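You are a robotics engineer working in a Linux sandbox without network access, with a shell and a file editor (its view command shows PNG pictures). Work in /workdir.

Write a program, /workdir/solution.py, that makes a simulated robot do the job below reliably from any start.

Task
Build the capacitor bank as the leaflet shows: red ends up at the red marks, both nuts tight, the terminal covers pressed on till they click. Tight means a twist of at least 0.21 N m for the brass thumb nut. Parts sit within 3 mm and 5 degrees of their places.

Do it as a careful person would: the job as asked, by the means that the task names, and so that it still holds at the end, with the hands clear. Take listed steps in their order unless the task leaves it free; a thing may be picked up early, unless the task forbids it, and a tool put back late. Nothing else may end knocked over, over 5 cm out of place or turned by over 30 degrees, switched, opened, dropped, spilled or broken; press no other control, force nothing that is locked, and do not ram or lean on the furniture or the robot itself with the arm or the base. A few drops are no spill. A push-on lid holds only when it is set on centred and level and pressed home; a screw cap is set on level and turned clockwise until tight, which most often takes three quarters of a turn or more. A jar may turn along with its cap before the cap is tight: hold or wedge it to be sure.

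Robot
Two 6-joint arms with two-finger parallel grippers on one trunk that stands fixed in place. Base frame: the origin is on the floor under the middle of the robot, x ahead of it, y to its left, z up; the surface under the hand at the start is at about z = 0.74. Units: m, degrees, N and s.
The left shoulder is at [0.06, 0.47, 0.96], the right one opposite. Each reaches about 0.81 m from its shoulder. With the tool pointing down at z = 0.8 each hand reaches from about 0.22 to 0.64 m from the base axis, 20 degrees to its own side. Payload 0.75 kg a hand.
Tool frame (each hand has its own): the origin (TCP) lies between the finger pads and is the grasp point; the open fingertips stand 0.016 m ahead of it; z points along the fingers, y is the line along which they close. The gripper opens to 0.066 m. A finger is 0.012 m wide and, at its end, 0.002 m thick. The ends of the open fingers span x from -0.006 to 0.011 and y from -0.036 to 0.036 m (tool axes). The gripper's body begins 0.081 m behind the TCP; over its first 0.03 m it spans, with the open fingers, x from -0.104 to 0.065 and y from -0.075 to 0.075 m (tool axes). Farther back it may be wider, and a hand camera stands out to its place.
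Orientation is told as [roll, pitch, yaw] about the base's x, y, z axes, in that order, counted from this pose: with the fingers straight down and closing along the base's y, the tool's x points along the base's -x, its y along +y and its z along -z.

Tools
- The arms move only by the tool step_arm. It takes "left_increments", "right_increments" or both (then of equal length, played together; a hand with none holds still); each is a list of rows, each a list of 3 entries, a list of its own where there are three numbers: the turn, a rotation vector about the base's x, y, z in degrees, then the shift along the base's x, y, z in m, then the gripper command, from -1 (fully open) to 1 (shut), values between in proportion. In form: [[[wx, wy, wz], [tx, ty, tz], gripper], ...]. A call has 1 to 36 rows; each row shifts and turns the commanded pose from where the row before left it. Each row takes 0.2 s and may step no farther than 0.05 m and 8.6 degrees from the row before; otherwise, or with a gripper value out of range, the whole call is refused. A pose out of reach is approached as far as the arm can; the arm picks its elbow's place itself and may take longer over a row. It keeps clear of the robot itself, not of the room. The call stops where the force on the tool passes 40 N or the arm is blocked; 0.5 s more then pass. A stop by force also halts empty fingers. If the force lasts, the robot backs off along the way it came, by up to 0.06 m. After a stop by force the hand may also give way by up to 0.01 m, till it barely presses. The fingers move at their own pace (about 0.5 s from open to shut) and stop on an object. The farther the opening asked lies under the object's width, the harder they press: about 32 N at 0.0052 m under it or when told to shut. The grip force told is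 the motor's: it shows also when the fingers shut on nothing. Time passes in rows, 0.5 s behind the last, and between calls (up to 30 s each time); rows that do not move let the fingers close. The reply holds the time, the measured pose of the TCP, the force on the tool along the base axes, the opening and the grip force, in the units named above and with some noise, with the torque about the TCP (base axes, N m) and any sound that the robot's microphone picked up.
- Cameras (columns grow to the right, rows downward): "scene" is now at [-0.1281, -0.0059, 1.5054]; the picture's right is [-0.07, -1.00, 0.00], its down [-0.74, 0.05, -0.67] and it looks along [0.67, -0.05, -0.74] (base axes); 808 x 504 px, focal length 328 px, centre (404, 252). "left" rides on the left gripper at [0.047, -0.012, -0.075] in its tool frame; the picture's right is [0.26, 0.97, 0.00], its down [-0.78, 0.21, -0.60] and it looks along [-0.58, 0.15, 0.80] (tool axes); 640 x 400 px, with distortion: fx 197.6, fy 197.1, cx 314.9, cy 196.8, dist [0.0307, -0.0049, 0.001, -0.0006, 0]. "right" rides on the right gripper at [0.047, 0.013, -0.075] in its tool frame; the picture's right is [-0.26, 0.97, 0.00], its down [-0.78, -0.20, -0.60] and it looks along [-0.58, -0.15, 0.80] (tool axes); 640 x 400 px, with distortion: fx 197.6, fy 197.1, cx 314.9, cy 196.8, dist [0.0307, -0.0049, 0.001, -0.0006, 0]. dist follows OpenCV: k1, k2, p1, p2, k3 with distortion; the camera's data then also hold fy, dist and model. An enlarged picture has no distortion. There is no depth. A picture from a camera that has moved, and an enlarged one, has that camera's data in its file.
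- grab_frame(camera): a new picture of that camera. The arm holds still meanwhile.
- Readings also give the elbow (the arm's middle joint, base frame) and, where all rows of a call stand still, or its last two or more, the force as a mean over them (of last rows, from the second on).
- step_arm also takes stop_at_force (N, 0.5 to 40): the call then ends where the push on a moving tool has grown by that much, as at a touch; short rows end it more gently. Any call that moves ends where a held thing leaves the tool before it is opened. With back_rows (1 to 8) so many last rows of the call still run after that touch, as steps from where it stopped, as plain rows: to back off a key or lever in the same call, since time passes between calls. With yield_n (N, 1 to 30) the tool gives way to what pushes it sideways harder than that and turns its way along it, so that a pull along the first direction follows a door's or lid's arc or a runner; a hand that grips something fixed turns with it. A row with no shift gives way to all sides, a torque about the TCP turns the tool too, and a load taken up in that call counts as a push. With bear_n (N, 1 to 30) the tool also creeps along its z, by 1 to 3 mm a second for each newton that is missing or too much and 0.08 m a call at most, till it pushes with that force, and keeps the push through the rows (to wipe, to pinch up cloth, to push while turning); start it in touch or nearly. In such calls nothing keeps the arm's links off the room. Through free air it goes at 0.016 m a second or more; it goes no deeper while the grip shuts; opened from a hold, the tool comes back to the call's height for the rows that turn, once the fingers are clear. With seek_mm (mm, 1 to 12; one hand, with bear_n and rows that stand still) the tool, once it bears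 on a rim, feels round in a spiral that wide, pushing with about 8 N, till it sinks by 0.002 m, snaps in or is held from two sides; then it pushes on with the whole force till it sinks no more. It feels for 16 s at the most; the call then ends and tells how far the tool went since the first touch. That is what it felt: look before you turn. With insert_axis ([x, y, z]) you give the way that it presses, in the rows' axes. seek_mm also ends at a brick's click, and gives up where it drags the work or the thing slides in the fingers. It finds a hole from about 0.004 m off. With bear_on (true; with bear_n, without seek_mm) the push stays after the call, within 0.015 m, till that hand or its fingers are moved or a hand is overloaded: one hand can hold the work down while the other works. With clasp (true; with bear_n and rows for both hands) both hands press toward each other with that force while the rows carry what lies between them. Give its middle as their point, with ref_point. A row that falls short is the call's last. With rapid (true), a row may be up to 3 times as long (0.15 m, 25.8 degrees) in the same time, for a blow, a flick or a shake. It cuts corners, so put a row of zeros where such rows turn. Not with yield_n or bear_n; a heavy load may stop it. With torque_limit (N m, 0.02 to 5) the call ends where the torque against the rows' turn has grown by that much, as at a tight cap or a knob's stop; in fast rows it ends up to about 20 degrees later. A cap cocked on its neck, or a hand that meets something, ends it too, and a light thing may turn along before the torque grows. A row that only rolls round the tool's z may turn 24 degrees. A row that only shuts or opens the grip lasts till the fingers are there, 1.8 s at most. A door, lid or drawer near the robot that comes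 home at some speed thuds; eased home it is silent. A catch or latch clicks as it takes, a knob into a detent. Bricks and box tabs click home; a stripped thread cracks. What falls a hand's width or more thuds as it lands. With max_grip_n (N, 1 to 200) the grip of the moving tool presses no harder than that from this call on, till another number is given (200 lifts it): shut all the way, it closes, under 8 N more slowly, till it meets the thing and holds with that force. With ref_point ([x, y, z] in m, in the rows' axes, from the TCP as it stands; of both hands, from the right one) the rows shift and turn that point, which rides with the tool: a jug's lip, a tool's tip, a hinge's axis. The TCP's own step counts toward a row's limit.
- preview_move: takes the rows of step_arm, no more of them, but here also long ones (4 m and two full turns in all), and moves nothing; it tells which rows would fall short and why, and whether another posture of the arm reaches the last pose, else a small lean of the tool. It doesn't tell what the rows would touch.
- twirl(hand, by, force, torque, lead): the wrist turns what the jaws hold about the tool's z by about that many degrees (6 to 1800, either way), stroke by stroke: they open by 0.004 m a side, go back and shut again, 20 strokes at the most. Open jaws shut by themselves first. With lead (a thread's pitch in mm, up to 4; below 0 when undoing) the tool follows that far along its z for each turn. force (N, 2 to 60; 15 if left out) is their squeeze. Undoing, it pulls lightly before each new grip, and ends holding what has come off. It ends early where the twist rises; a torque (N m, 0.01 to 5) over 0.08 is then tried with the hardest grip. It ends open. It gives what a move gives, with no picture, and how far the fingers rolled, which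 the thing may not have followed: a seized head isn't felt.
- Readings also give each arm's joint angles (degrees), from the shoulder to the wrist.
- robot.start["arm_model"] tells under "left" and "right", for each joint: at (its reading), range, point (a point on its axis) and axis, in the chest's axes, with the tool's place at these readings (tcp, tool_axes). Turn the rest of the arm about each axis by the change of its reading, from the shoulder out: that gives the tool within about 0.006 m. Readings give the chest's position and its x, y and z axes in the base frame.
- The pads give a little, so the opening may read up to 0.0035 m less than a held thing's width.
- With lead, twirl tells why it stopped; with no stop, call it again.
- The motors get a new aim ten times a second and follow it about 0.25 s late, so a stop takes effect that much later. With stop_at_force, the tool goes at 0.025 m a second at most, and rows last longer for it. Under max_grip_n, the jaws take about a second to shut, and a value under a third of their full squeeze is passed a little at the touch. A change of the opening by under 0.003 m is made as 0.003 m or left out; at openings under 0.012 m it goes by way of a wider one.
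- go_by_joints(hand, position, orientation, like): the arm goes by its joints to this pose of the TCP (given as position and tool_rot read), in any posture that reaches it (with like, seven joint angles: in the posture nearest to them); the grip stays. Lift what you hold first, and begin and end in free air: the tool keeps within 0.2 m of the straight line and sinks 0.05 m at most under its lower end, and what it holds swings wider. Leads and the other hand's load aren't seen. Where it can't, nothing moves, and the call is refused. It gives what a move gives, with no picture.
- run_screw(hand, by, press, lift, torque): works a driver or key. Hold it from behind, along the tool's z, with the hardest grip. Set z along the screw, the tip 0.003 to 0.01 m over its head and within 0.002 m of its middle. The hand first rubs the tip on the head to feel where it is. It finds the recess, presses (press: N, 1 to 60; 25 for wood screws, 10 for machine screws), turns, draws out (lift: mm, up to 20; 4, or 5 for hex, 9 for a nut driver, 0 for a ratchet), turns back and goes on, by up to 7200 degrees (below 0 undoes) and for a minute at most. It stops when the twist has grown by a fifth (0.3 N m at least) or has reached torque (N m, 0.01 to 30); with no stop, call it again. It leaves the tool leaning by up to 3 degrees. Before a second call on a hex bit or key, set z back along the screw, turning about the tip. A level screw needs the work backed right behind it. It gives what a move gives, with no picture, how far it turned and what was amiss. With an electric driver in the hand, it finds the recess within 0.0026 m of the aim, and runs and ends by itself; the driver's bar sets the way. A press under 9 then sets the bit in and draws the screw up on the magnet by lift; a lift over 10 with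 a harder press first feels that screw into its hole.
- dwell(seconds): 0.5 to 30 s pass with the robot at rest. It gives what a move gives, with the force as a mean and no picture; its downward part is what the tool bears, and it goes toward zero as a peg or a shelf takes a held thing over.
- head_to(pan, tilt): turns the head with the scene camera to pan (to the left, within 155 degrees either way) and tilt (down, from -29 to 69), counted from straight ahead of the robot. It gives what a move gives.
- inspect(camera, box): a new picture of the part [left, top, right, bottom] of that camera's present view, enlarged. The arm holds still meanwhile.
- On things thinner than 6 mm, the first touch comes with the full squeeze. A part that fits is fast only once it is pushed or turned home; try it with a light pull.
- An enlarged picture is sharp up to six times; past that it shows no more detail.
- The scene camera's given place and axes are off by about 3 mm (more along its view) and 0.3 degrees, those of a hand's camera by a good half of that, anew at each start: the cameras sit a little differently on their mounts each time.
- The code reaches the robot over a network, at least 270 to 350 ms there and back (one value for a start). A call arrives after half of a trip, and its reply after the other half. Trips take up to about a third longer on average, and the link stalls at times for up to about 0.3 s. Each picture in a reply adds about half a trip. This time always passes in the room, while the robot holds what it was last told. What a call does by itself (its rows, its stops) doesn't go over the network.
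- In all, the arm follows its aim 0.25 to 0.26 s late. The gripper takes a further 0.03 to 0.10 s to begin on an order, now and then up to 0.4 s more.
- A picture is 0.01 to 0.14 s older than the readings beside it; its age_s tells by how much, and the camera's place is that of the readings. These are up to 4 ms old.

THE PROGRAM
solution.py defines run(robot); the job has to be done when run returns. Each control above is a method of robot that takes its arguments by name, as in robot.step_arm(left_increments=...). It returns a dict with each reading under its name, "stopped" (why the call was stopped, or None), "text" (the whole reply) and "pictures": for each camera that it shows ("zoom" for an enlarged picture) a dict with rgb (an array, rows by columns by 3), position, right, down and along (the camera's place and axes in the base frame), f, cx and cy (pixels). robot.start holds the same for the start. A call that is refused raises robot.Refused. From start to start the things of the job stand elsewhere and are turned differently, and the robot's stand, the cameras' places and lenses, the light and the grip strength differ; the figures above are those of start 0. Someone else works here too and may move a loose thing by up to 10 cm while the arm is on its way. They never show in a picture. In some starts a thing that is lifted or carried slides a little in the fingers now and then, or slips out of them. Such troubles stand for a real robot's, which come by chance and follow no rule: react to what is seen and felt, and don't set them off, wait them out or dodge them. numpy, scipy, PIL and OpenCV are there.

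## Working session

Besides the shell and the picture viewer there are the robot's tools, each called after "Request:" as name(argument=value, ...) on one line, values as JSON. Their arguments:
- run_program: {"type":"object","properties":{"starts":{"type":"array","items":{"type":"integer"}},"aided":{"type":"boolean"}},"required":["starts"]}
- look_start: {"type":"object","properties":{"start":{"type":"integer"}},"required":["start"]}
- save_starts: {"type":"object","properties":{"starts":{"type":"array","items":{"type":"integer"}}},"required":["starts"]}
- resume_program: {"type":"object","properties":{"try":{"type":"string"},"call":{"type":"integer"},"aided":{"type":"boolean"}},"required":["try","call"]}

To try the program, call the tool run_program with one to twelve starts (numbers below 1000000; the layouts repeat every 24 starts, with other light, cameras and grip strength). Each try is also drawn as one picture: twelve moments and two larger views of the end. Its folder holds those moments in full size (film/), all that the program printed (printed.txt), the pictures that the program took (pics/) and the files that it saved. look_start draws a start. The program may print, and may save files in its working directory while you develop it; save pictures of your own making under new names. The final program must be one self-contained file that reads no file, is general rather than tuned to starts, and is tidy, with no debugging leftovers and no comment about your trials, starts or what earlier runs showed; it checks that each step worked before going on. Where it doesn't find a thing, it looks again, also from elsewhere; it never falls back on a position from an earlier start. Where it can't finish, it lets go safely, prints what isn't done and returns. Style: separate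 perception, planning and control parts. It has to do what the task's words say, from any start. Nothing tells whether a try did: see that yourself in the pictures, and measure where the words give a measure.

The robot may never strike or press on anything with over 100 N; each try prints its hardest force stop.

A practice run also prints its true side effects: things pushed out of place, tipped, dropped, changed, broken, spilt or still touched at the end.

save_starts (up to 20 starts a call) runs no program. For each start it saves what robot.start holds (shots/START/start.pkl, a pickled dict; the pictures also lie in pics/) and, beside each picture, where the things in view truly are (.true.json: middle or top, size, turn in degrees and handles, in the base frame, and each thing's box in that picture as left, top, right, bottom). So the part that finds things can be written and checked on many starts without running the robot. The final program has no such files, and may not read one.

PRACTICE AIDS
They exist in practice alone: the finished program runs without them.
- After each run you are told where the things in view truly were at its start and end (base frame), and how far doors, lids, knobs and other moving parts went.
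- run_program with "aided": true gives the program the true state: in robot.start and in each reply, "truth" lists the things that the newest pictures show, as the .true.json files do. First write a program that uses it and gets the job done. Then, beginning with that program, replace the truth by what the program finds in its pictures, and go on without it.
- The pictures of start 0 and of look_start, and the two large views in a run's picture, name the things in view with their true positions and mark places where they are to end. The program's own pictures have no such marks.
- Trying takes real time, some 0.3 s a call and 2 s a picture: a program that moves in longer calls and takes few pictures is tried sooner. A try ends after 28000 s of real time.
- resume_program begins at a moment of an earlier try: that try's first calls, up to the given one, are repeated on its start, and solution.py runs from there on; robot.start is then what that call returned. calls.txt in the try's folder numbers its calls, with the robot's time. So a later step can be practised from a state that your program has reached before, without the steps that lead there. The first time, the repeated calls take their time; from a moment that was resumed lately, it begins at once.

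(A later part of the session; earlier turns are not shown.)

```bash
cd /workdir/dev; cat src/40_arm* src/45_room* src/50_grips*
```

```text
# ======================================================================================
# Planning: the arm's kinematics and how it truly stands
# ======================================================================================

def about(axis, a):
    c, s = np.cos(a), np.sin(a)
    i, j = (axis + 1) % 3, (axis + 2) % 3
    R = np.eye(3)
    R[i, i], R[i, j], R[j, i], R[j, j] = c, -s, s, c
    return R


class Chain:
    """The six joints of an arm: waist, shoulder, elbow, forearm roll, wrist pitch, wrist roll."""

    UPPER, BENT, FORE, HAND = np.hypot(0.0596, 0.3), np.arctan2(0.0596, 0.3), 0.3, 0.1998
    TOOL = about(1, np.pi / 2)
    LOW = np.array([-150, -95, 2, -168, 3, -168]) * DEG
    HIGH = np.array([150, 70, 170, 168, 124, 168]) * DEG

    def __init__(self, shoulder):
        self.shoulder = np.array(shoulder, float)

    def unfold(self, q):
        """The tool's pose, the elbow, the wrist and the joints' axes."""
        waist = about(2, q[0])
        elbow = self.shoulder + self.UPPER * (waist @ about(1, q[1] + self.BENT))[:, 2]
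        forearm = waist @ about(1, q[1] + q[2] - np.pi / 2)
        wrist = elbow + self.FORE * forearm[:, 0]
        pitched = forearm @ about(0, q[3]) @ about(1, q[4])
        T = pose(wrist + self.HAND * pitched[:, 0], pitched @ about(0, q[5]) @ self.TOOL)
        return T, elbow, wrist, np.array([Z, waist[:, 1], waist[:, 1], forearm[:, 0], pitched[:, 1], pitched[:, 0]])

    def pose(self, q):
        return self.unfold(q)[0]

    def rates(self, q):
        """The tool's twist for a unit turn of each joint, as columns."""
        T, elbow, wrist, axes = self.unfold(q)
        pivots = np.array([self.shoulder, self.shoulder, elbow, wrist, wrist, wrist])
        return np.vstack([np.cross(axes, T[:3, 3] - pivots).T, axes.T])

    def joints(self, T):
        """The joint angles for a pose; out of reach, those of the arm stretched toward it."""
        way = T[:3, 3] - self.HAND * T[:3, 2] - self.shoulder
        bend = np.arccos(np.clip((way @ way - self.UPPER ** 2 - self.FORE ** 2) / (2 * self.UPPER * self.FORE), -1, 1))
        tilt = np.arctan2(size(way[:2]), way[2]) \
            - np.arctan2(self.FORE * np.sin(bend), self.UPPER + self.FORE * np.cos(bend))
        waist = np.arctan2(way[1], way[0])
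        M = (about(2, waist) @ about(1, tilt + bend - np.pi / 2)).T @ T[:3, :3] @ self.TOOL.T
        return np.array([waist, tilt - self.BENT, bend + self.BENT, np.arctan2(M[1, 0], -M[2, 0]),
                         np.arccos(np.clip(M[0, 0], -1, 1)), np.arctan2(M[0, 1], M[0, 2])])

    def ease(self, q):
        """How far the joints are from their ends, from a straight elbow and from a straight wrist."""
        return min((q - self.LOW).min(), (self.HIGH - q).min(), q[2] - self.BENT - 12 * DEG, q[4] - 14 * DEG)


class Calibration:
    """What the pictures have taught about an arm: the errors of its joints, its camera's mount and its stand."""

    SPREAD = np.r_[np.array([1.0, 0.6, 0.7, 2.5, 1.8, 2.2]) * DEG, [1.7 * MM] * 3, [0.2 * DEG] * 3,
                   np.array([9, 7, 5]) * MM, [0.4 * DEG] * 3]
    DRIFT = np.r_[[0] * 3, [0.06 * DEG] * 3, [0] * 6, [0.4 * MM] * 3, [0] * 3]   # in 0.1 m of travel

    def __init__(self, chain, mount):
        self.chain, self.given_mount = chain, mount
        self.errors, self.doubt = np.zeros(18), np.diag(self.SPREAD ** 2)

    @property
    def stand(self):
        return shifted(turned(np.eye(4), turn(self.errors[15:]), self.chain.shoulder), self.errors[12:15])

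    @property
    def mount(self):
        return pose(self.errors[6:9], turn(self.errors[9:12])) @ self.given_mount

    def pose(self, q):
        """Where the tool truly is at these joint readings."""
        return self.stand @ self.chain.pose(q + self.errors[:6])

    def joints(self, T):
        return self.chain.joints(inverse(self.stand) @ T) - self.errors[:6]

    def rates(self, q):
        T, stand = self.pose(q), np.eye(6)
        stand[:3, 3:] = np.cross(np.eye(3), T[:3, 3] - self.chain.shoulder).T
        return np.hstack([self.chain.rates(q + self.errors[:6]), np.kron(np.eye(2), T[:3, :3]), stand])

    def slack(self, q):
        rates = self.rates(q)
        return np.linalg.cholesky(rates @ self.doubt @ rates.T + covariance(slack(0.4, 0.15)))

    def travel(self, distance):
        self.doubt += np.diag(self.DRIFT ** 2) * min(distance / 0.1, 1.5)

    def learn(self, q, camera, doubt):
        """Takes in a sighting: the camera's true pose at these readings, and the covariance of the tool's twist."""
        before = self.errors.copy()
        for _ in range(3):
            rates = self.rates(q)
            gain = self.doubt @ rates.T @ np.linalg.inv(rates @ self.doubt @ rates.T + doubt)
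            miss = twist_between(self.pose(q), camera @ inverse(self.mount))
            self.errors = before + gain @ (miss + rates @ (self.errors - before))
        self.doubt = self.doubt - gain @ rates @ self.doubt

    def learn_height(self, q, miss):
        """Takes in a touch: the tool stands higher by miss than was thought."""
        rate = self.rates(q)[2] - np.r_[[0] * 6, self.pose(q)[2, :3], [0] * 9]
        gain = self.doubt @ rate / (rate @ self.doubt @ rate + (0.25 * MM) ** 2)
        self.errors, self.doubt = self.errors + gain * miss, self.doubt - np.outer(gain, rate @ self.doubt)
# ======================================================================================
# Planning: keeping clear of things
# ======================================================================================

def hand_bodies(T, opening):
    return [Body(HAND, T)] + [Body(FINGERS[side], T @ pose(Y * side * opening / 2)) for side in FINGERS]


def arm_bodies(calibration, q, opening):
    """The hand, its fingers, the forearm and the upper arm."""
    _, elbow, wrist, _ = calibration.chain.unfold(q + calibration.errors[:6])
    ends = carry(calibration.stand, [wrist, elbow, calibration.chain.shoulder])
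    return hand_bodies(calibration.pose(q), opening) + [Body(LIMB, pose(a, swing(Z, b - a))) for a, b in zip(ends, ends[1:])]


class Room:
    """The things that a moving arm has to keep clear of."""

    FAR = 0.05

    def __init__(self, bodies, walls):
        self.cloud = np.vstack([np.zeros((0, 3))] + [carry(body.T, body.shape.probes) for body in bodies])
        self.walls = walls

    def clearance(self, movers, floor=TABLE):
        least = self.FAR
        for mover in movers:
            low, high = mover.shape.bounds
            local = carry(inverse(mover.T), self.cloud)
            local = local[((local > low - least) & (local < high + least)).all(1)]
            probes = carry(mover.T, mover.shape.probes)
            least = min(least, probes[:, 2].min() - floor, mover.shape.distance(local).min(initial=least),
                        *(wall.shape.distance(carry(inverse(wall.T), probes)).min() for wall in self.walls))
        return least


def plan_route(calibration, room, movers, start, goal):
    """Postures from start to goal that keep the bodies movers(q) clear. The lowest way that does, or None."""
    ends = [calibration.pose(q) for q in (start, goal)]
    tight = [room.clearance(movers(q), TABLE + 0.015) for q in (start, goal)]

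    if tight[1] < 0:
        return None

    def raised(T, bend, lift):
        back = (calibration.chain.shoulder - T[:3, 3]) * (1, 1, 0)
        for pull in (0, 0.1, 0.2, 0.35, 0.6, 1.0):
            q = calibration.joints(shifted(T, lift * Z + unit(back) * min(lift * pull, max(size(back) - 0.25, 0))))
            if calibration.chain.ease(q) > -6 * DEG and q[4] < calibration.chain.HIGH[4] and q[2] > min(bend, 55 * DEG):
                return q

    def margin(way):
        least = 1.0
        for a, b in zip(way, way[1:]):
            for share in np.linspace(0, 1, int(np.abs(b - a).max() / 0.05) + 2)[1:]:
                q = a + share * (b - a)
                gone = [size(twist_between(calibration.pose(q), T) * np.repeat([1, 0.1], 3)) for T in ends]
                needed = min(0.022, *(gap - 0.004 + 0.25 * distance for gap, distance in zip(tight, gone)))
                least = min(least, room.clearance(movers(q), TABLE + 0.015) - needed)
                if least < best[0]:
                    return least
        return least

    best = -0.012, None
    for lifts in sorted(itertools.product((0, 0.03, 0.06, 0.1, 0.15, 0.21), repeat=2), key=sum):
        way = [start] + [raised(T, q[2], lift) for T, q, lift in zip(ends, (start, goal), lifts) if lift] + [goal]
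        spare = -1 if any(q is None for q in way) else margin(way)
        if spare > best[0]:
            best = spare, way[1:]
        if spare >= 0:
            break
    return best[1]
# ======================================================================================
# Planning: the leaflet's steps, and how to hold each part
# ======================================================================================

class Place:
    """Where a part belongs in the holder's frame, how deep it sinks in its guides, and the places it is slipped over."""

    def __init__(self, name, kind, y, z, depth, over=(), rest=0, R=np.eye(3)):
        self.name, self.kind, self.T, self.depth = name, kind, pose((0, y * MM, z * MM), R), depth * MM
        self.rest = rest * MM   # how far above its place the part stops, till it is screwed or pressed down
        self.over, self.part = over, None


def leaflet():
    cells = [Place(f"cell {k + 1}", "cell", y, 45, 8, R=end_frame((-1) ** k)[:3, :3]) for k, y in enumerate(SLOTS)]
    red, white = (Place(kind, kind, SLOTS[k], 85, 4.5, [cells[k]]) for kind, k in (("red terminal", 0), ("white terminal", 5)))
    return [*(Place(f"bottom link {k + 1}", "link", SLOTS[2 * k] - 26, 2.5, 4.5) for k in range(3)),
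            *cells,
            Place("spacer", "spacer", 0, 67, 54),
            *(Place(f"top link {k // 2 + 1}", "link", SLOTS[k] - 26, 87.5, 4.5, cells[k:k + 2]) for k in (1, 3)),
            red, white,
            Place("clamp bar", "bar", 0, 95, 28),
            *(Place(f"nut {k + 1}", "nut", y, 100, 18, rest=8) for k, y in enumerate(POSTS[::-1])),
            Place("red cover", "red cover", SLOTS[0], 102.5, 16, [red]),
            Place("black cover", "black cover", SLOTS[5], 102.5, 16, [white])]


def shelves(kind):
    """The spots on the half-built bank where a small part can be set down, for the other hand to take it."""
    if kind.endswith("terminal"):
        return [Place(f"{kind} on a link", kind, y, 90, 0) for y in (-52, 52)]
    if kind == "nut" or kind.endswith("cover"):
        return [Place(f"{kind} on the bar", kind, y, 100, 0) for y in (-80, -40, 0, 40, 80)]
    return []


TIP = 16.3 * MM   # from the tool's origin to the fingertips
WIDEST = 66 * MM
FINGERS_DOWN = np.diag([-1.0, 1, -1])   # the tool's axes from which the robot counts roll, pitch and yaw
LONG = ("spacer", "bar")
PLATES = ("link",) + LONG
# By a kind's last word, in millimetres: the width gripped, the height of the pinch, the lowest height of a fingertip.
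PINCH = {"link": (23.8, 0, -1.8), "spacer": (58, 0, -7), "bar": (34, 0, -10), "terminal": (18, 11, 6.3),
         "nut": (27.1, 8.4, 2.5), "cover": (20, 11, 6), "cell": (46, 26, 12)}


def width_of(kind):
    return PINCH[kind.split()[-1]][0] * MM


def gape(kind):
    """The opening with which the fingers come down on a part."""
    return min(width_of(kind) + (9 if kind == "bar" else 14) * MM, WIDEST)


def tool_pose(p, forward, closing):
    forward = unit(forward)
    closing = unit(closing - np.dot(closing, forward) * forward)
    return pose(p, np.array([np.cross(closing, forward), closing, forward]).T)


def spins(kind):
    """The turns about its own axis that leave a part as it is."""
    return [pose(R=about(2, a * DEG)) for a in range(0, 360, 180 if kind in PLATES else 15)]


def guides(part):
    """The points of a part that meet its guides first."""
    low, high = part.shape.bounds
    ends = {"link": 0.03, "spacer": 0.184, "bar": 0.184}.get(part.kind, 0)
    return carry(part.T, [(0, y, (low if part.axis[2] > 0 else high)[2]) for y in {-ends, ends}])


def grips_from_above(kind, underside=-1.0):
    """Tool poses in an upright part's frame, each with a cost. The fingertips stay above a height in that frame.

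    A round part's axis crosses the pads well behind their tips, or it would be squeezed out. The hand may lean along the pads, lean across them on the bar, and take a plate a little off its middle.
    """
    width, height, lowest = np.array(PINCH[kind.split()[-1]]) * MM
    height, lowest = height + 7 * MM * (kind not in PLATES + ("cell",)), max(lowest, underside + 0.7 * MM)
    leans = np.arange(-35, 36, 5) * DEG
    tilts = np.array([-20, -15, -10, 0, 10, 15, 20] if kind == "bar" else [0]) * DEG
    offsets = np.array([-40, -26, -13, 0, 13, 26, 40] if kind in LONG else [-7, 0, 7] if kind == "link" else [0]) * MM
    for lean, tilt, offset in itertools.product(leans, tilts, offsets):
        T = pose((0, offset, height), about(1, tilt) @ about(0, lean)) @ tool_pose((0, 0, 0), -Z, X)
        corner = abs(T[2, 0]) * 6 * MM + abs(T[2, 1]) * width / 2
        reach = (height - lowest - corner) / -T[2, 2] if kind != "cell" else height - lowest
        cost = (lean / (22 * DEG)) ** 2 + (tilt / (15 * DEG)) ** 2 + (offset / (20 * MM)) ** 2
        yield cost, T @ pose(Z * (reach - TIP))


def end_frame(end):
    """A cell's frame turned so that its z points to an end (1 red, -1 white)."""
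    return pose(R=np.eye(3) if end > 0 else UPSIDE_DOWN)


def grips_on_lying(cell, end):
    """Tool poses on a lying cell that leave one end free for the other hand, each with a cost."""
    way = end * cell.axis
    across = unit(np.cross(way, Z))
    for lean, tilt, side in itertools.product(np.arange(0, 51, 10) * DEG, np.arange(-36, 37, 6) * DEG, (1, -1)):
        R = turn(way * tilt) @ turn(across * lean)
        T = tool_pose(cell.p - 10 * MM * way, R @ -Z, R @ across * side)
        yield ((lean - 10 * DEG) / (35 * DEG)) ** 2 + (tilt / (16 * DEG)) ** 2, T @ pose(Z * (5.5 * MM - TIP))


def has_fallen(part):
    """Whether a terminal, a nut or a cover doesn't stand on its base."""
    return part.kind not in PLATES + ("cell",) and part.axis[2] < 0.9


def grips_on_fallen(part):
    """Tool poses that pinch a fallen part across its axis. The nearer to a grip from its top, the less they cost."""
    _, height, lowest = np.array(PINCH[part.kind.split()[-1]]) * MM
    across, corners = np.cross(part.axis, Z), np.array([(-6 * MM, 0, TIP), (6 * MM, 0, TIP)])
    closings = unit([across, -across]) if size(across) > 0.5 else [spin[:3, 0] for spin in spins(part.kind)]
    for closing, lean in itertools.product(closings, np.arange(-48, 49, 4) * DEG):
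        T = tool_pose(carry(part.T, Z * height), turn(closing * lean) @ -Z, closing) @ pose(Z * (6 * MM - TIP))
        T = shifted(T, part.axis * max(lowest - carry(inverse(part.T) @ T, corners)[:, 2].min(), 0))
        yield angle(T[:3, 2], -part.axis) / (2 * DEG), shifted(T, Z * max(TABLE + MM - carry(T, corners)[:, 2].min(), 0))


def backed(T, distance, toward=None):
    """A tool pose drawn back between the pads: along the fingers, or as nearly toward a direction as may be."""
    way = -T[:3, 2] if toward is None else unit(toward - (toward @ T[:3, 1]) * T[:3, 1])
    return shifted(T, way * distance)


def strain(arm, T):
    """How awkward a pose is for an arm: infinite out of reach."""
    q = arm.calibration.joints(T)
    if arm.chain.ease(q) < 0:
        return np.inf
    q = q / DEG
    stretch = (max(64 - q[2], 0) / 20) ** 2 + (max(52 - q[2], 0) / 5) ** 2 + (max(q[1] - 62, 0) / 3) ** 2
    return stretch + (max(35 - q[4], q[4] - 108, 0) / 15) ** 2 + (q[3] / 120) ** 2 + (q[5] / 150) ** 4


def crowding(arm, room, T, opening, floor=TABLE + 0.015, spare=0.0):
    """How close to other things a hand comes at a pose: infinite if it has no room to spare."""
    hand, *fingers, forearm, _ = arm_bodies(arm.calibration, arm.calibration.joints(T), opening)
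    gaps = room.clearance([hand, forearm], floor) - spare, room.clearance(fingers, 0) - spare
    if gaps[0] < 0.001 or gaps[1] < -0.0015:
        return np.inf
    return (max(0.016 - gaps[0], 0) / 0.008) ** 2 + (max(0.005 - gaps[1], 0) / 0.004) ** 2


def cheapest(options, surcharge):
    """Of (cost, option) pairs, that with the least cost + surcharge(option). The cost is infinite if none will do."""
    best = np.inf, None
    for cost, option in sorted(options, key=lambda pair: pair[0]):
        if cost >= best[0]:
            break
        total = cost + surcharge(option)
        if total < best[0]:
            best = total, option
    return best


def best_stance(arm, room, options, opening, rise):
    """Of (cost, tool pose) pairs, the best to come down on from rise above."""
    options = [(cost + (strain(arm, T) + strain(arm, shifted(T, Z * rise))) / 2, T) for cost, T in options]
    return cheapest(options, lambda T: max(crowding(arm, room, backed(T, gap, Z), opening) for gap in (0.004, rise / 2)))


def stances(kind, T, grip):
    """The tool poses that hold a part at pose T with one grip."""
    return [(0, T @ spin @ grip) for spin in spins(kind)]


def upright(T):
    """The same body's frame with its z upward."""
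    return T @ end_frame(T[2, 2])


def plan_carry(arm, room, part, goal, rise):
    """The cost of taking an upright part to a goal with one hand, and the tool's pose to pick it up."""
    width, picks = width_of(part.kind), {}

    def both_ends(option):
        number, grip = option
        cost, picks[number] = best_stance(arm, room, stances(part.kind, upright(part.T), grip), gape(part.kind), 0.045)
        if goal is None or cost == np.inf:
            return cost
        return cost + 1.5 * best_stance(arm, room, stances(part.kind, goal, grip), width + 0.006, rise)[0]

    grips = grips_from_above(part.kind, TABLE - part.p[2])
    cost, option = cheapest([(cost, (k, grip)) for k, (cost, grip) in enumerate(grips)], both_ends)
    return cost, picks[option[0]] if option else None


def plan_cell(placer, helper, room, cell, goal):
    """The cost of bringing a cell to the hand that puts it in at a goal, the hand to pick it up and that hand's pose."""
    top = np.sign(goal[2, 2])
    if abs(cell.axis[2]) > 0.7:
        ways = ((helper, None, 0), (placer, None, 40)) if cell.axis[2] * top < 0 else \
            ((placer, upright(goal), 3), (helper, upright(goal), 3), (helper, None, 60))
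        options = [(extra, arm, plan_carry(arm, room, cell, target, 0.03)) for arm, target, extra in ways]
    else:
        options = [(extra, arm, best_stance(arm, room, grips_on_lying(cell, end * top), gape("cell"), 0.045))
                   for arm, end, extra in ((helper, 1, 5), (helper, -1, 17), (placer, -1, 15), (placer, 1, 30))]
    return min(((cost + extra, arm, tool) for extra, arm, (cost, tool) in options), key=lambda option: option[0])


def placing_grips(arm, room, goal):
    """The grips, in a cell's frame, by which a hand can put it in at a goal, each with a cost. The best come first."""
    costs = [(cost + 1.5 * best_stance(arm, room, stances("cell", upright(goal), grip), 0.052, 0.03)[0],
              end_frame(goal[2, 2]) @ grip) for cost, grip in grips_from_above("cell")]
    return sorted(costs, key=lambda pair: pair[0])


def plan_handover(giver, taker, room, grip):
    """The cost of passing a cell in the air to a grip (in the cell's frame, at any spin), and both tools' poses."""
    grips = {giver: inverse(giver.hold), taker: grip}
    axial = max(grips, key=lambda arm: abs(grips[arm][2, 2]) + 0.1 * (arm.side == "right"))
    aside, to_end = np.sign(axial.chain.shoulder[1]), end_frame(-grips[axial][2, 2])
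    around, gaps = spins("cell")[::2], []
    for spin in around:
        pairs = [(backed(grips[giver], a), backed(spin @ grip, b)) for a, b in ((0, 0), (0.03, 0), (0, 0.03))]
        gaps.append(min(Room(hand_bodies(give, WIDEST), []).clearance(hand_bodies(take, WIDEST), -1) for give, take in pairs))
    tight = np.where(np.array(gaps) > 0.006, (np.maximum(0.025 - np.array(gaps), 0) / 0.008) ** 2, np.inf)
    options, count = [], len(around)
    if tight.min() == np.inf:
        return np.inf, None
    for x, y, z, heading, rise in itertools.product((0.31, 0.37), (-0.08, -0.02, 0.04), (0.85, 0.88, 0.92, 0.97),
                                                    (90, 125), (0, 25, 50)):
        frame = pose((x, y, z), about(2, aside * heading * DEG) @ about(1, (90 - rise) * DEG)) @ to_end
        gives, takes = ([frame @ spin @ held for spin in around] for held in grips.values())
        costs = np.add.outer([strain(giver, T) for T in gives], [strain(taker, T) for T in takes]) \
            + tight[(np.arange(count) - np.arange(count)[:, None]) % count] + (z - 0.85) / 0.04
        options += [(costs.flat[k], (gives[k // count], takes[k % count])) for k in np.argsort(costs, None)[:10]]

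    def surcharge(poses):
        cost = sum(strain(arm, backed(T, 0.06)) / 2 for arm, T in zip(grips, poses))
        if room.clearance([Body(giver.load.shape, poses[0] @ giver.hold)]) < 0.015:
            return np.inf
        for gap, (arm, T) in itertools.product((0, 0.07, 0.035, 0.018, 0.052), zip(grips, poses)):
            if cost < np.inf:
                cost += crowding(arm, room, backed(T, gap), WIDEST, TABLE + 0.03, 0.008) / 2
        return cost

    return cheapest(options, surcharge)


def passing_grips(taker, placer, room, goal):
    """The grips, in a cell's frame, by which a hand may take it over on the way to its goal. The best come first."""
    from_below = end_frame(-goal[2, 2]) @ tool_pose(Z * (PINCH["cell"][2] * MM + TIP), -Z, X)
    if taker is not placer:
        return [from_below] + [tool_pose(X * (TIP - 6 * MM), -X, Y * side) for side in (1, -1)]
    return [grip for cost, grip in placing_grips(taker, room, goal)[:4] if cost < np.inf] + [from_below]


def turning_stance(arm, seat):
    """The tool's pose for turning the nut of a seat, as upright as a bent elbow allows, and how far the wrist may roll."""
    knurl, skew = PINCH["nut"][1] * MM, 8 * DEG   # the pads give enough to hold a nut so much askew
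    out = unit((seat[:3, 3] - arm.chain.shoulder) * (1, 1, 0))
    for lean in np.arange(0, 45, 0.5) * DEG:
        tips = (4.2 + 12 * np.sin(min(lean, skew)) + 5 * np.sin(max(lean - skew, 0))) * MM
        T = tool_pose(seat[:3, 3] + Z * knurl, np.sin(lean) * out - np.cos(lean) * Z, np.cross(Z, out)) \
            @ pose(Z * (knurl - tips - TIP))
        if arm.calibration.joints(T)[2] > arm.chain.BENT + (35 if lean <= skew else 40) * DEG:
            break
    return T, 155 * DEG if lean <= skew else max(np.arcsin(np.sin(skew) / np.sin(lean)), 25 * DEG)


def laying_cost(kind, T):
    """The cost of letting a part go on the table in a pose: little if it then stands, more if it lies on its side."""
    tilt = angle((upright(T) if kind in PLATES else T)[:3, 2], Z)
    rests = [angle(rest[:3, 2], Z) for rest in rest_poses(kind, True) + rest_poses(kind) * (kind != "cell")]
    return min(rest / (3 * DEG) + ((tilt - rest) / ((4 if rest else 6) * DEG)) ** 2 for rest in rests)


def plan_laying(arm, room, vacated):
    """The tool's pose to lay its load where a part lay before: as a like one lay there, or else on the bare table."""
    part, options = arm.load, []
    leaning = [pose(R=about(1, pitch) @ FINGERS_DOWN) for pitch in np.arange(-48, 49, 4) * DEG]
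    leaning = [(laying_cost(part.kind, T @ arm.hold), shifted(T, Z * (TABLE - carry(T @ arm.hold, part.shape.probes)[:, 2].min())))
               for T in leaning if part.kind not in LONG]
    for spot in vacated:
        if spot.kind == part.kind and not has_fallen(spot):
            ends = [np.eye(4)] + [pose(R=UPSIDE_DOWN)] * (part.kind in PLATES + ("cell",))
            options += [option for end in ends for option in stances(part.kind, spot.T @ end, inverse(arm.hold))]
        if carry(spot.T, spot.shape.probes)[:, 2].min() < TABLE + 3 * MM:
            for (cost, T), yaw in itertools.product(leaning, np.arange(0, 360, 20) * DEG):
                T = pose(spot.p * (1, 1, 0), about(2, yaw)) @ T
                lengthwise = abs((T @ arm.hold)[:3, 2] @ unit((spot.p - arm.chain.shoulder) * (1, 1, 0)))
                options += [(5 + cost + 4 * lengthwise, T)] * (cost < 80)

    def surcharge(T):
        free = room.clearance([Body(part.shape, T @ arm.hold)], 0) > 0.008
        return best_stance(arm, room, [(0, T)], width_of(part.kind) + 0.008, 0.04)[0] if free else np.inf

    return cheapest([(cost + strain(arm, T), T) for cost, T in options], surcharge)[1]


def next_aim(landings, doubt=0.9 * MM, catch=1.0 * MM):
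    """Where to aim beside a guide's believed place, given the offsets at which a part has caught on its rim."""
    spots = level_grid(3 * MM, 0.25 * MM)

    def slips_in(offset):
        return 0.9 * np.exp(-0.5 * (np.linalg.norm(spots - offset, axis=1) / catch) ** 3)

    belief = 1 / (1 + (np.linalg.norm(spots, axis=1) / doubt) ** 2 / 4) ** 3
    for landing in landings:
        belief *= 1 - slips_in(landing)
    return max(spots, key=lambda spot: belief @ slips_in(spot))
```

```bash
cd /workdir/dev; cat src/60_control* src/70_job*
```

```text
# ======================================================================================
# Control: moving the arms and taking pictures
# ======================================================================================

class Trouble(Exception):
    """A step didn't work out."""


def camera_pose(picture):
    axes = np.array([picture["right"], picture["down"], picture["along"]]).T
    return pose(picture["position"], Rotation.from_matrix(axes).as_matrix())


def read_pose(reply, side):
    tilt = Rotation.from_euler("xyz", reply[side + "_tool_rot"], degrees=True).as_matrix()
    return pose(reply[side + "_position"], tilt @ FINGERS_DOWN)


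def grip_command(opening):
    return float(np.clip((0.0325 - opening) / 0.0335, -1, 1))


GIVE = np.array([0.23, 0.33, 0.15, 1.0, 1.0, 0]) * DEG   # how far each joint gives way to 1 N m
JOLT = np.array([0.06, 0.1, 0.12, 0.05, 0.06, 0.1]) * DEG   # by how much each joint misses a small step


class Arm:
    """One arm. Its soft joints sag and stick, so each command leads its joint by an amount that is learnt on the way."""

    def __init__(self, rig, side):
        start = rig.robot.start
        self.rig, self.side = rig, side
        self.chain = Chain(np.array(start["chest position"]) + (0.06, 0.47 if side == "left" else -0.47, 0))
        self.calibration = Calibration(self.chain, inverse(read_pose(start, side)) @ camera_pose(start["pictures"][side]))
        self.q, self.grip = self.chain.joints(read_pose(start, side)), -1.0
        self.load, self.hold = None, None   # the body in the hand and its pose in the tool's frame
        self.trim = np.zeros((2, 6))        # what the leads lack, going backward and forward
        self.adrift = True                  # whether the command is only reckoned
        self.take(start)
        self.recall_command()

    @property
    def T(self):
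        return self.calibration.pose(self.q)

    def take(self, reply):
        self.opening, self.force = reply[self.side + "_grip_width"], np.array(reply[self.side + "_force"])
        self.torque, self.angles = np.array(reply[self.side + "_ft_torque"]), reply[self.side + "_joint angles"]
        self.stands_at(read_pose(reply, self.side))

    def stands_at(self, read):
        self.calibration.travel(size(twist_between(self.chain.pose(self.q), read) * np.repeat([1, 0.2], 3)))
        self.q = self.chain.joints(read)
        if self.load:
            self.load.T = self.T @ self.hold

    def bodies(self, q=None, opening=None):
        """The arm's own bodies and what it holds, at a posture."""
        q = self.q if q is None else q
        load = [Body(self.load.shape, self.calibration.pose(q) @ self.hold)] if self.load else []
        return load + arm_bodies(self.calibration, q, self.opening if opening is None else opening)

    def lead(self, q, heading):
        """The command less the joint angle, for joints that go forward (1), backward (-1) or rest (0)."""
        _, elbow, wrist, _ = self.chain.unfold(q)
        reach, forearm = (size((wrist - joint)[:2]) for joint in (self.chain.shoulder, elbow))
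        sag, play = np.array([[0, -3.1 * reach, -1.5 * forearm, 0, 0, 0], [0.12, 2.3 * reach, 1.4 * forearm, 0.12, 0.2, 0.2]]) * DEG
        return sag + play * heading + self.trim.mean(0) + np.diff(self.trim, axis=0)[0] * heading / 2

    def recall_command(self):
        """Reckons the present command from the friction that shows in the force reading. For a hand in free air."""
        _, elbow, wrist, axes = self.chain.unfold(self.q)
        torques = [axis @ np.cross(wrist - joint, self.force) for axis, joint in zip(axes, [self.chain.shoulder] * 2 + [elbow])]
        friction = np.r_[(0, 0.2 * DEG, 0) - GIVE[:3] * torques, 0, 0, 0]
        self.command, self.adrift = self.chain.pose(self.q + self.lead(self.q, 0) + friction), True

    def anchor(self):
        """Makes the reckoned command the true one. For a hand in free air."""
        tilt = Rotation.from_matrix(self.command[:3, :3] @ FINGERS_DOWN).as_euler("xyz", degrees=True)
        try:
            self.rig.call("go_by_joints", hand=self.side, position=self.command[:3, 3].tolist(),
                          orientation=tilt.tolist(), like=list(self.angles))
            self.adrift = False
        except self.rig.robot.Refused:
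            note("anchor refused")  #DEV
            self.recall_command()

    def row(self, T):
        """The row that takes the command to a pose, rounded as the robot rounds it."""
        step = twist_between(self.command, T)
        shift, spin = step[:3].round(4), (step[3:] / DEG).round(2)
        self.command = nudged(self.command, np.r_[shift, spin * DEG])
        return [spin.tolist(), shift.tolist(), self.grip]

    def between(self, start, goal, pace):
        """Joint commands from one to another, at most pace metres apart, and closer where the arm is stretched."""
        shares, loads = np.linspace(0, 1, 13), []
        for q in start + shares[:, None] * (goal - start):
            twist, slow = self.chain.rates(q) @ (goal - start), np.interp(q[2] / DEG, (45, 65), (1, 6))
            loads.append(max(size(twist[:3]) / min(pace, 0.009 * slow), size(twist[3:]) / min(pace * 6, 0.13),
                             np.abs(goal - start).max() / 0.2, abs(goal - start)[2] / (1.5 * DEG * slow), 1e-6))
        spent = np.r_[0, np.cumsum(np.maximum(loads[1:], loads[:-1]))] / 12
        return [start + share * (goal - start)
                for share in np.interp(np.linspace(0, spent[-1], int(spent[-1]) + 2)[1:], spent, shares)]

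    def send(self, poses):
        """Commands one pose after another. Tells why the arm stopped short, if it did."""
        for first in range(0, len(poses), 36):
            reply = self.rig.call("step_arm", **{self.side + "_increments": [self.row(T) for T in poses[first:first + 36]]})
            stopped = reply["stopped"] or f"{self.side} hand out of reach" in reply["text"] and "out of reach"
            if stopped:
                self.command = self.chain.pose(self.q)
                self.adrift = self.rig.partner(self).adrift = True
                return stopped

    def follow(self, postures, pace=0.03, free=True):
        """Moves through postures. In free air it learns from how far it falls short.

        Tells whether it came through: a stretched arm can be stopped by its own friction, which reads as a force.
        """
        path, last = [self.chain.joints(self.command)], self.q
        for q in postures:
            heading = np.clip((q - last) / (0.06 * DEG), -1, 1)
            taken_up = last + self.lead(last, heading)
            if np.abs(taken_up - path[-1]).max() > 0.6 * DEG and free:
                path += self.between(path[-1], taken_up, 0.04)
            path += self.between(path[-1], q + self.lead(q, heading), pace)
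            last = q
        if np.abs(path[-1] - path[-2]).max() > 1.2 * DEG:
            path[-1:] = [path[-2] + share * (path[-1] - path[-2]) for share in (0.55, 0.85, 1, 1)]
        stopped = self.send([self.chain.pose(q) for q in path[1:]])
        if stopped and "reach" not in stopped and not ("force" in stopped and self.q[2] < 55 * DEG):
            raise Trouble(f"the {self.side} hand {'lost its load' if 'held' in stopped else 'met something'}")
        if free and np.abs(last - self.q).max() > 2.5 * DEG and not stopped:
            self.recall_command()
        elif free and not stopped:
            shares = np.clip([-heading, heading], 0, 1)
            shares[:, 3:] = 1
            shares[:, 1:3] *= np.sin(min(last[2] - self.chain.BENT, np.pi / 2))
            self.trim = np.clip(self.trim + 0.4 * shares * np.clip(last - self.q, -0.6 * DEG, 0.6 * DEG), -1.5 * DEG, 1.5 * DEG)
        return not stopped

    def line(self, goal):
        """Postures along the straight way to a pose."""
        way = twist_between(self.T, goal)
        count = int(max(size(way[:3]) / 0.02, size(way[3:]) / 0.2)) + 1
        return [self.calibration.joints(nudged(self.T, way * k / count)) for k in range(1, count + 1)]

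    def glide(self, goal, free=True):
        self.follow(self.line(goal), 0.01, free)

    def steer(self, goal, points=None, free=True):
        """A short, exact move that places some points. A joint rests where its jolt would do more harm than good."""
        whole, rates = self.calibration.joints(goal) - self.q, self.chain.rates(self.q)
        ways = (carry(self.T, [Z * TIP]) if points is None else points) - self.T[:3, 3]
        effect = np.vstack([(rates[:3] + np.cross(rates[3:].T, way).T) * [[1], [1], [0.35]] for way in ways] + [rates[3:] * 0.03])
        harm = (np.linalg.norm(effect, axis=0) * JOLT) ** 2
        steps = [np.linalg.lstsq(effect * moving, effect @ whole, rcond=None)[0] * moving
                 for moving in itertools.product((0, 1), repeat=6)]
        step = min(steps, key=lambda step: size(effect @ (step - whole)) ** 2 + harm @ (step != 0))
        self.follow([self.q + step], 0.008 if size(goal[:3, 3] - self.T[:3, 3]) > 0.008 else 0.003, free)

    def press(self, point, newtons):
        """Bears straight down at a point, from where the tool rests."""
        torques = -self.chain.rates(self.q).T @ np.r_[Z, np.cross(point - self.T[:3, 3], Z)] * newtons
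        goal = self.q + self.lead(self.q, np.sign(torques)) + GIVE * torques
        path = self.between(self.chain.joints(self.command), goal, 0.002)
        self.send([self.chain.pose(q) for q in path + [goal]])

    def roll(self, to, pace=22 * DEG):
        """Turns only the last joint, to an angle."""
        sweep = to - self.chain.joints(self.command)[5]
        count = int(abs(sweep) / pace) + 1
        if self.send([self.command @ pose(R=about(2, sweep * min(k + 1, count) / count)) for k in range(count + 1)]):
            raise Trouble(f"the {self.side} wrist was stopped")

    def relax(self):
        """Takes the strain off the joints."""
        self.follow([self.q], free=False)

    def set_grip(self, grip):
        self.grip = grip
        self.send([self.command] * 3)


class Rig:
    """The robot: its two arms and its cameras."""

    def __init__(self, robot):
        self.robot = robot
        self.arms = {side: Arm(self, side) for side in ("left", "right")}
        self.left, self.right = self.arms.values()
        self.wide = dict(robot.start["pictures"])   # the last whole picture of each camera
        self.white = {}
        self.scene_error = np.eye(4)
        self.heard = ""

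    @property
    def laden(self):
        """The arm that holds something, if one does."""
        return next((arm for arm in self.arms.values() if arm.load), None)

    def partner(self, arm):
        return self.left if arm is self.right else self.right

    def call(self, name, **arguments):
        reply = getattr(self.robot, name)(**arguments)
        self.heard += reply.get("heard", "")
        if "left_position" in reply:
            for arm in self.arms.values():
                arm.take(reply)
        return reply

    def as_view(self, camera, picture):
        arm, white = self.arms.get(camera), self.white.get(camera, (1, 1, 1))
        if arm is None:
            view = View(picture, self.scene_error @ camera_pose(picture), np.eye(4), white)
        else:
            view = View(picture, arm.T, arm.calibration.mount, white)
        for other in self.arms.values():
            own = arm_bodies(other.calibration, other.q, other.opening)
            view.screens += own[1:3] if other is arm else own
        return view

    def picture(self, camera, box=None):
        if box is None:
            picture = self.wide[camera] = self.call("grab_frame", camera=camera)["pictures"][camera]
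        else:
            picture = self.call("inspect", camera=camera, box=[int(edge) for edge in box])["pictures"]["zoom"]
        if camera in self.arms:
            self.arms[camera].stands_at(camera_pose(picture) @ inverse(self.arms[camera].calibration.given_mount))
        return picture

    def view(self, camera):
        picture = self.picture(camera)
        if camera not in self.white:
            self.white[camera] = white_of(self.as_view(camera, picture))
        return self.as_view(camera, picture)

    def extent(self, camera, points):
        """The corners of the box round some points in a camera's picture, and that picture's size."""
        frame = np.array(self.wide[camera]["rgb"].shape[1::-1])
        pixels = self.as_view(camera, self.wide[camera]).project(points)
        pixels = pixels[pixels[:, 0] > -1e4].clip(0, frame)
        return (pixels.min(0), pixels.max(0), frame) if len(pixels) else (0 * frame, frame, frame)

    def zoom(self, camera, points):
        """An enlarged view that holds some points."""
        low, high, frame = self.extent(camera, np.array(points))
        span = (frame * np.clip(((high - low) / frame).max(), 1 / 6, 0.95)).astype(int)
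        corner = ((low + high - span) / 2).clip(0, frame - span).astype(int)
        return self.as_view(camera, self.picture(camera, [*corner, *(corner + span)]))

    def close_up(self, camera, body):
        points = carry(body.T, body.shape.probes[::5])
        return self.zoom(camera, np.vstack([points + 0.015 * way for way in (X, -X, Y, -Y)]))

    def panorama(self, area):
        """The scene camera's view of an area of the table, enlarged four times."""
        self.view("scene")
        corners = [(x, y, z) for x, y in itertools.product(*area.T) for z in (TABLE, TABLE + 0.08)]
        low, high, frame = self.extent("scene", np.array(corners))
        span, tiles = frame // 4, {}
        for corner in itertools.product(*(range(int(a), int(b), c) for a, b, c in zip(low, high, span))):
            corner = np.minimum(corner, frame - span)
            tiles[(*corner, *(corner + span))] = self.picture("scene", [*corner, *(corner + span)])
        view = self.as_view("scene", stitch(self.wide["scene"], tiles))
        view.plain = 0.0
        return view
# ======================================================================================
# Control: the bench as the robot knows it
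# ======================================================================================

def seat_slack(part):
    """The play of a part in its seat."""
    return lying_slack(part, 0.7, {"link": 1.0, "spacer": 0.2, "bar": 0.2}.get(part.kind, 0), 0.25,
                       {"spacer": 0.1, "bar": 0.1}.get(part.kind, 0.5))


class Bench:
    """The robot and what it has seen of the table."""

    def __init__(self, robot):
        self.rig = Rig(robot)
        self.holder, self.loose, self.seated = None, [], []
        self.vacated = []   # parts as they lay before they were picked up
        self.missed = None   # the last part that a hand's camera didn't show where it was thought to be
        self.walls = [Body(DECK, np.eye(4))]
        self.play = 0.0   # by how many millimetres the holder may have slid since it was last seen

    @property
    def bodies(self):
        return [self.holder] + self.seated + self.loose if self.holder else []

    def room(self, arm=None, without=None):
        """What stands in an arm's way; with no arm named, what will once the other one is parked."""
        return Room([b for b in self.bodies if b is not without] + (self.rig.partner(arm).bodies() if arm else []), self.walls)

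    def travel(self, arm, goal, opening=None):
        """Takes an arm to a pose through free air. Where its own friction stops it, it sets out again."""
        widest = max(arm.opening, opening or 0)
        for pace in (0.03 if arm.load else 0.04, 0.012, 0.012, 0.012):
            route = plan_route(arm.calibration, self.room(arm), lambda q: arm.bodies(q, widest)[:-1], arm.q,
                               arm.calibration.joints(goal))
            if route is None:
                raise Trouble(f"there is no free way for the {arm.side} arm")
            if opening is not None:
                arm.grip = grip_command(opening)
            arrived = arm.follow(route, pace)
            note("travel", arm.side, len(route), tw(twist_between(goal, arm.T)), "q", arm.q / DEG)  #DEV
            if arrived:
                break
        else:
            raise Trouble(f"the {arm.side} arm was stopped on its way")
        if arm.adrift:
            arm.anchor()

    def park(self, arm):
        goal = tool_pose((0.24, 0.55 * np.sign(arm.chain.shoulder[1]) - 0.05, 1.08), -Z, Y)
        if size(twist_between(goal, arm.T)[:3]) > 0.03:
            self.travel(arm, goal)

    def survey(self):
        """Finds all the parts, and with them the scene camera's true pose."""
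        self.rig.scene_error = np.eye(4)
        for pan, tilt in ((0, 52), (-6, 48), (6, 56)):
            self.rig.call("head_to", pan=pan, tilt=tilt)
            view = self.rig.panorama(BENCH)
            given, finder = view.T, Finder(view)
            self.holder = next(iter(finder.find("holder", 1, [])), None)
            if self.holder:
                break
        else:
            raise Trouble("the holder isn't in sight")
        self.loose = []
        self.holder.T[2, 3] = rest_poses("holder")[0][2, 3]
        level = lying_slack(self.holder, 8, 2, 0.05, 0.01)
        self.holder.T = turned(self.holder.T, swing(self.holder.axis, Z), self.holder.p)
        refine([view], [self.holder], {view: slack(4, 0.35), self.holder: level})
        self.walls[1:] = [Body(LEAFLET, pose(self.holder.p))]
        for kind in list(COUNTS)[1:]:
            self.loose += finder.find(kind, COUNTS[kind], self.bodies + self.walls)
        free = {body: lying_slack(body, 5, 3, 0.4, 0.2) for body in self.loose}
        heights = {body: min((T[2, 3] - body.p[2] for T in rest_poses(body.kind)), key=abs) for body in self.loose}
        priors = {body: shifted(body.T, Z * height) for body, height in heights.items()}
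        (trace,), _ = refine([view], self.bodies, {view: slack(4, 0.35), self.holder: level, **free}, self.walls,
                             priors={view: given, **priors})
        self.rig.scene_error = view.T @ inverse(given)
        overlay(trace, "survey")  #DEV

    def others(self, *but):
        return [b for b in self.bodies + [a.load for a in self.rig.arms.values() if a.load] if b not in but]

    def track_holder(self, view, reaches):
        """Finds the holder anew in a view of the scene camera, within so many millimetres. Tells whether that worked."""
        for reach in reaches:
            probe = Body(self.holder.shape, self.holder.T)
            trace, _ = locate(view, [probe], probe, lying_slack(probe, reach, reach / 4, 0, 0), self.others(self.holder))
            note("  tracked", reach, np.round(trace.support(), 2), tw(twist_between(self.holder.T, probe.T)), probe.p * 1e3)  #DEV
            overlay(trace, "track")  #DEV
            if trace.support()[0] > 0.6:
                self.move_holder(probe.T)
                self.play = 0.25
                return True
        return False

    def watch_holder(self):
        """Looks where the holder is, if a touch may have shifted it."""
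        if self.play > 0.5:
            self.track_holder(self.rig.close_up("scene", self.holder), (self.play + 1, 12))

    def survey_again(self):
        """Finds the holder anew, and all loose parts that have been moved or lost."""
        view = self.rig.panorama(BENCH)
        finder = Finder(view)
        if not self.track_holder(view, (4, 15)):
            for holder in finder.find("holder", 1, []):
                self.move_holder(shifted(holder.T, Z * (self.holder.p[2] - holder.p[2])))
            self.unsettle(4)
        for part in list(self.loose):
            locate(view, [part], part, lying_slack(part, 2, 2, 0.2, 0.2), self.bodies)
            note("  still", part.kind, round(finder.mark(part, self.bodies), 2), part.p)  #DEV
            if finder.mark(part, self.bodies) < least_mark(part.kind):
                self.loose.remove(part)
        self.find_missing(view)

    def look_around(self):
        """Searches from above, with the hands' cameras, for the parts that the scene camera doesn't show."""
        self.loose = [part for part in self.loose if part is not self.missed]
        for arm, ys in zip((self.rig.right, self.rig.left), np.split(np.linspace(*BENCH[:, 1], 5)[:-1], 2)):
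            if arm.load or not any(map(self.missing, COUNTS)):
                continue
            self.travel(arm, tool_pose((0.44, 0.2 * np.sign(arm.chain.shoulder[1]) - 0.1, 0.98), -Z - 0.2 * X, Y), WIDEST)
            self.take_bearings(arm)
            for corner in itertools.product(np.linspace(*BENCH[:, 0], 3)[:-1], ys):
                area = corner + np.array([(0, 0), np.ptp(BENCH, axis=0) / (2, 4)])
                view = self.rig.zoom(arm.side, [(x, y, z) for x, y in itertools.product(*area.T) for z in (TABLE, TABLE + 0.05)])
                self.find_missing(view, area)
            self.park(arm)

    def find_missing(self, view, area=BENCH):
        view.plain = 0.0
        finder = Finder(view)
        for fallen, kind in itertools.product((False, True), COUNTS):
            if self.missing(kind):
                self.loose += finder.find(kind, self.missing(kind), self.bodies + self.walls, area, fallen)
        overlay(Trace(view, self.bodies), "survey")  #DEV

    def missing(self, kind):
        held = [arm.load for arm in self.rig.arms.values() if arm.load]
        return COUNTS[kind] - sum(body.kind == kind for body in self.bodies + held)

    def unsettle(self, play=1.5):
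        """Notes that a touch may have shifted the holder."""
        self.play = max(self.play, play)

    def move_holder(self, T):
        """Notes a new pose of the holder and so of all that it holds."""
        motion = T @ inverse(self.holder.T)
        self.holder.T = T
        for part in self.seated:
            part.T, part.seat = motion @ part.T, motion @ part.seat
        return motion

    def take_bearings(self, arm):
        """Learns from a look at the holder where the hand and the holder truly are. Tells whether that worked."""
        self.watch_holder()
        view, landmarks = self.rig.view(arm.side), [self.holder] + self.seated
        sliding = lying_slack(self.holder, self.play + 0.05, self.play / 3 + 0.02, 0, 0)
        lever = np.eye(6)
        lever[:3, 3:] = np.cross(np.eye(3), view.T[:3, 3] - self.holder.p).T
        doubt = covariance(arm.calibration.slack(arm.q)) + covariance(lever @ sliding)
        before, basis, poses = view.T, np.linalg.cholesky(doubt), [part.T for part in self.seated]
        case("bearings", view, landmarks, basis, self.others(*landmarks))  #DEV
        free = {view: 3 * basis, **{part: seat_slack(part) for part in self.seated}}
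        trace, spread = locate(view, landmarks, view, basis, self.others(*landmarks), free, {part: part.seat for part in self.seated})
        share, in_sight = trace.support()
        note("bearings", arm.side, f"{share:.2f} {in_sight:.0f}", tw(twist_between(before, view.T)), "sd", tw(np.sqrt(np.diag(spread))))  #DEV
        overlay(trace, "bearings")  #DEV
        if not credible(trace) or in_sight < 25:
            note("  NO BEARINGS")  #DEV
            for part, T in zip(self.seated, poses):
                part.T = T
            if in_sight > 60:
                self.unsettle(4)
                self.watch_holder()
            return False
        noise = 2 * spread + covariance(slack(0.1, 0.03))
        slid = -covariance(sliding) @ lever.T @ np.linalg.solve(doubt + noise, twist_between(before, view.T))
        motion, self.play = self.move_holder(nudged(self.holder.T, slid)), 0.0
        arm.calibration.learn(arm.q, motion @ view.camera, noise)
        arm.stands_at(arm.chain.pose(arm.q))
        return True

    def calibrate(self, arm):
        """Looks at the holder from several sides, with the hand rolled, to learn the arm's errors."""
        aside = np.sign(arm.chain.shoulder[1])
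        for x, y, roll, lean in [(-60, 200, 0, 25), (-20, 190, -80, 20), (-100, 130, 60, 25), (-20, 150, 130, 25),
                                 (-130, 220, -140, 5), (-40, 240, 20, 0)]:
            p = self.holder.p + np.array([x, aside * y - (70 if aside < 0 else -30) * aside, 190]) * MM
            out = unit((p - arm.chain.shoulder) * (1, 1, 0))
            forward = turn(np.cross(out, Z) * lean * DEG) @ -Z
            goal = tool_pose(p, forward, turn(Z * aside * -roll * DEG) @ np.cross(Z, out))
            if arm.chain.ease(arm.calibration.joints(goal)) > 0:
                self.travel(arm, goal)
                self.take_bearings(arm)
        note("errors", arm.calibration.errors / arm.calibration.SPREAD, np.sqrt(np.diag(arm.calibration.doubt)) / arm.calibration.SPREAD)  #DEV
```

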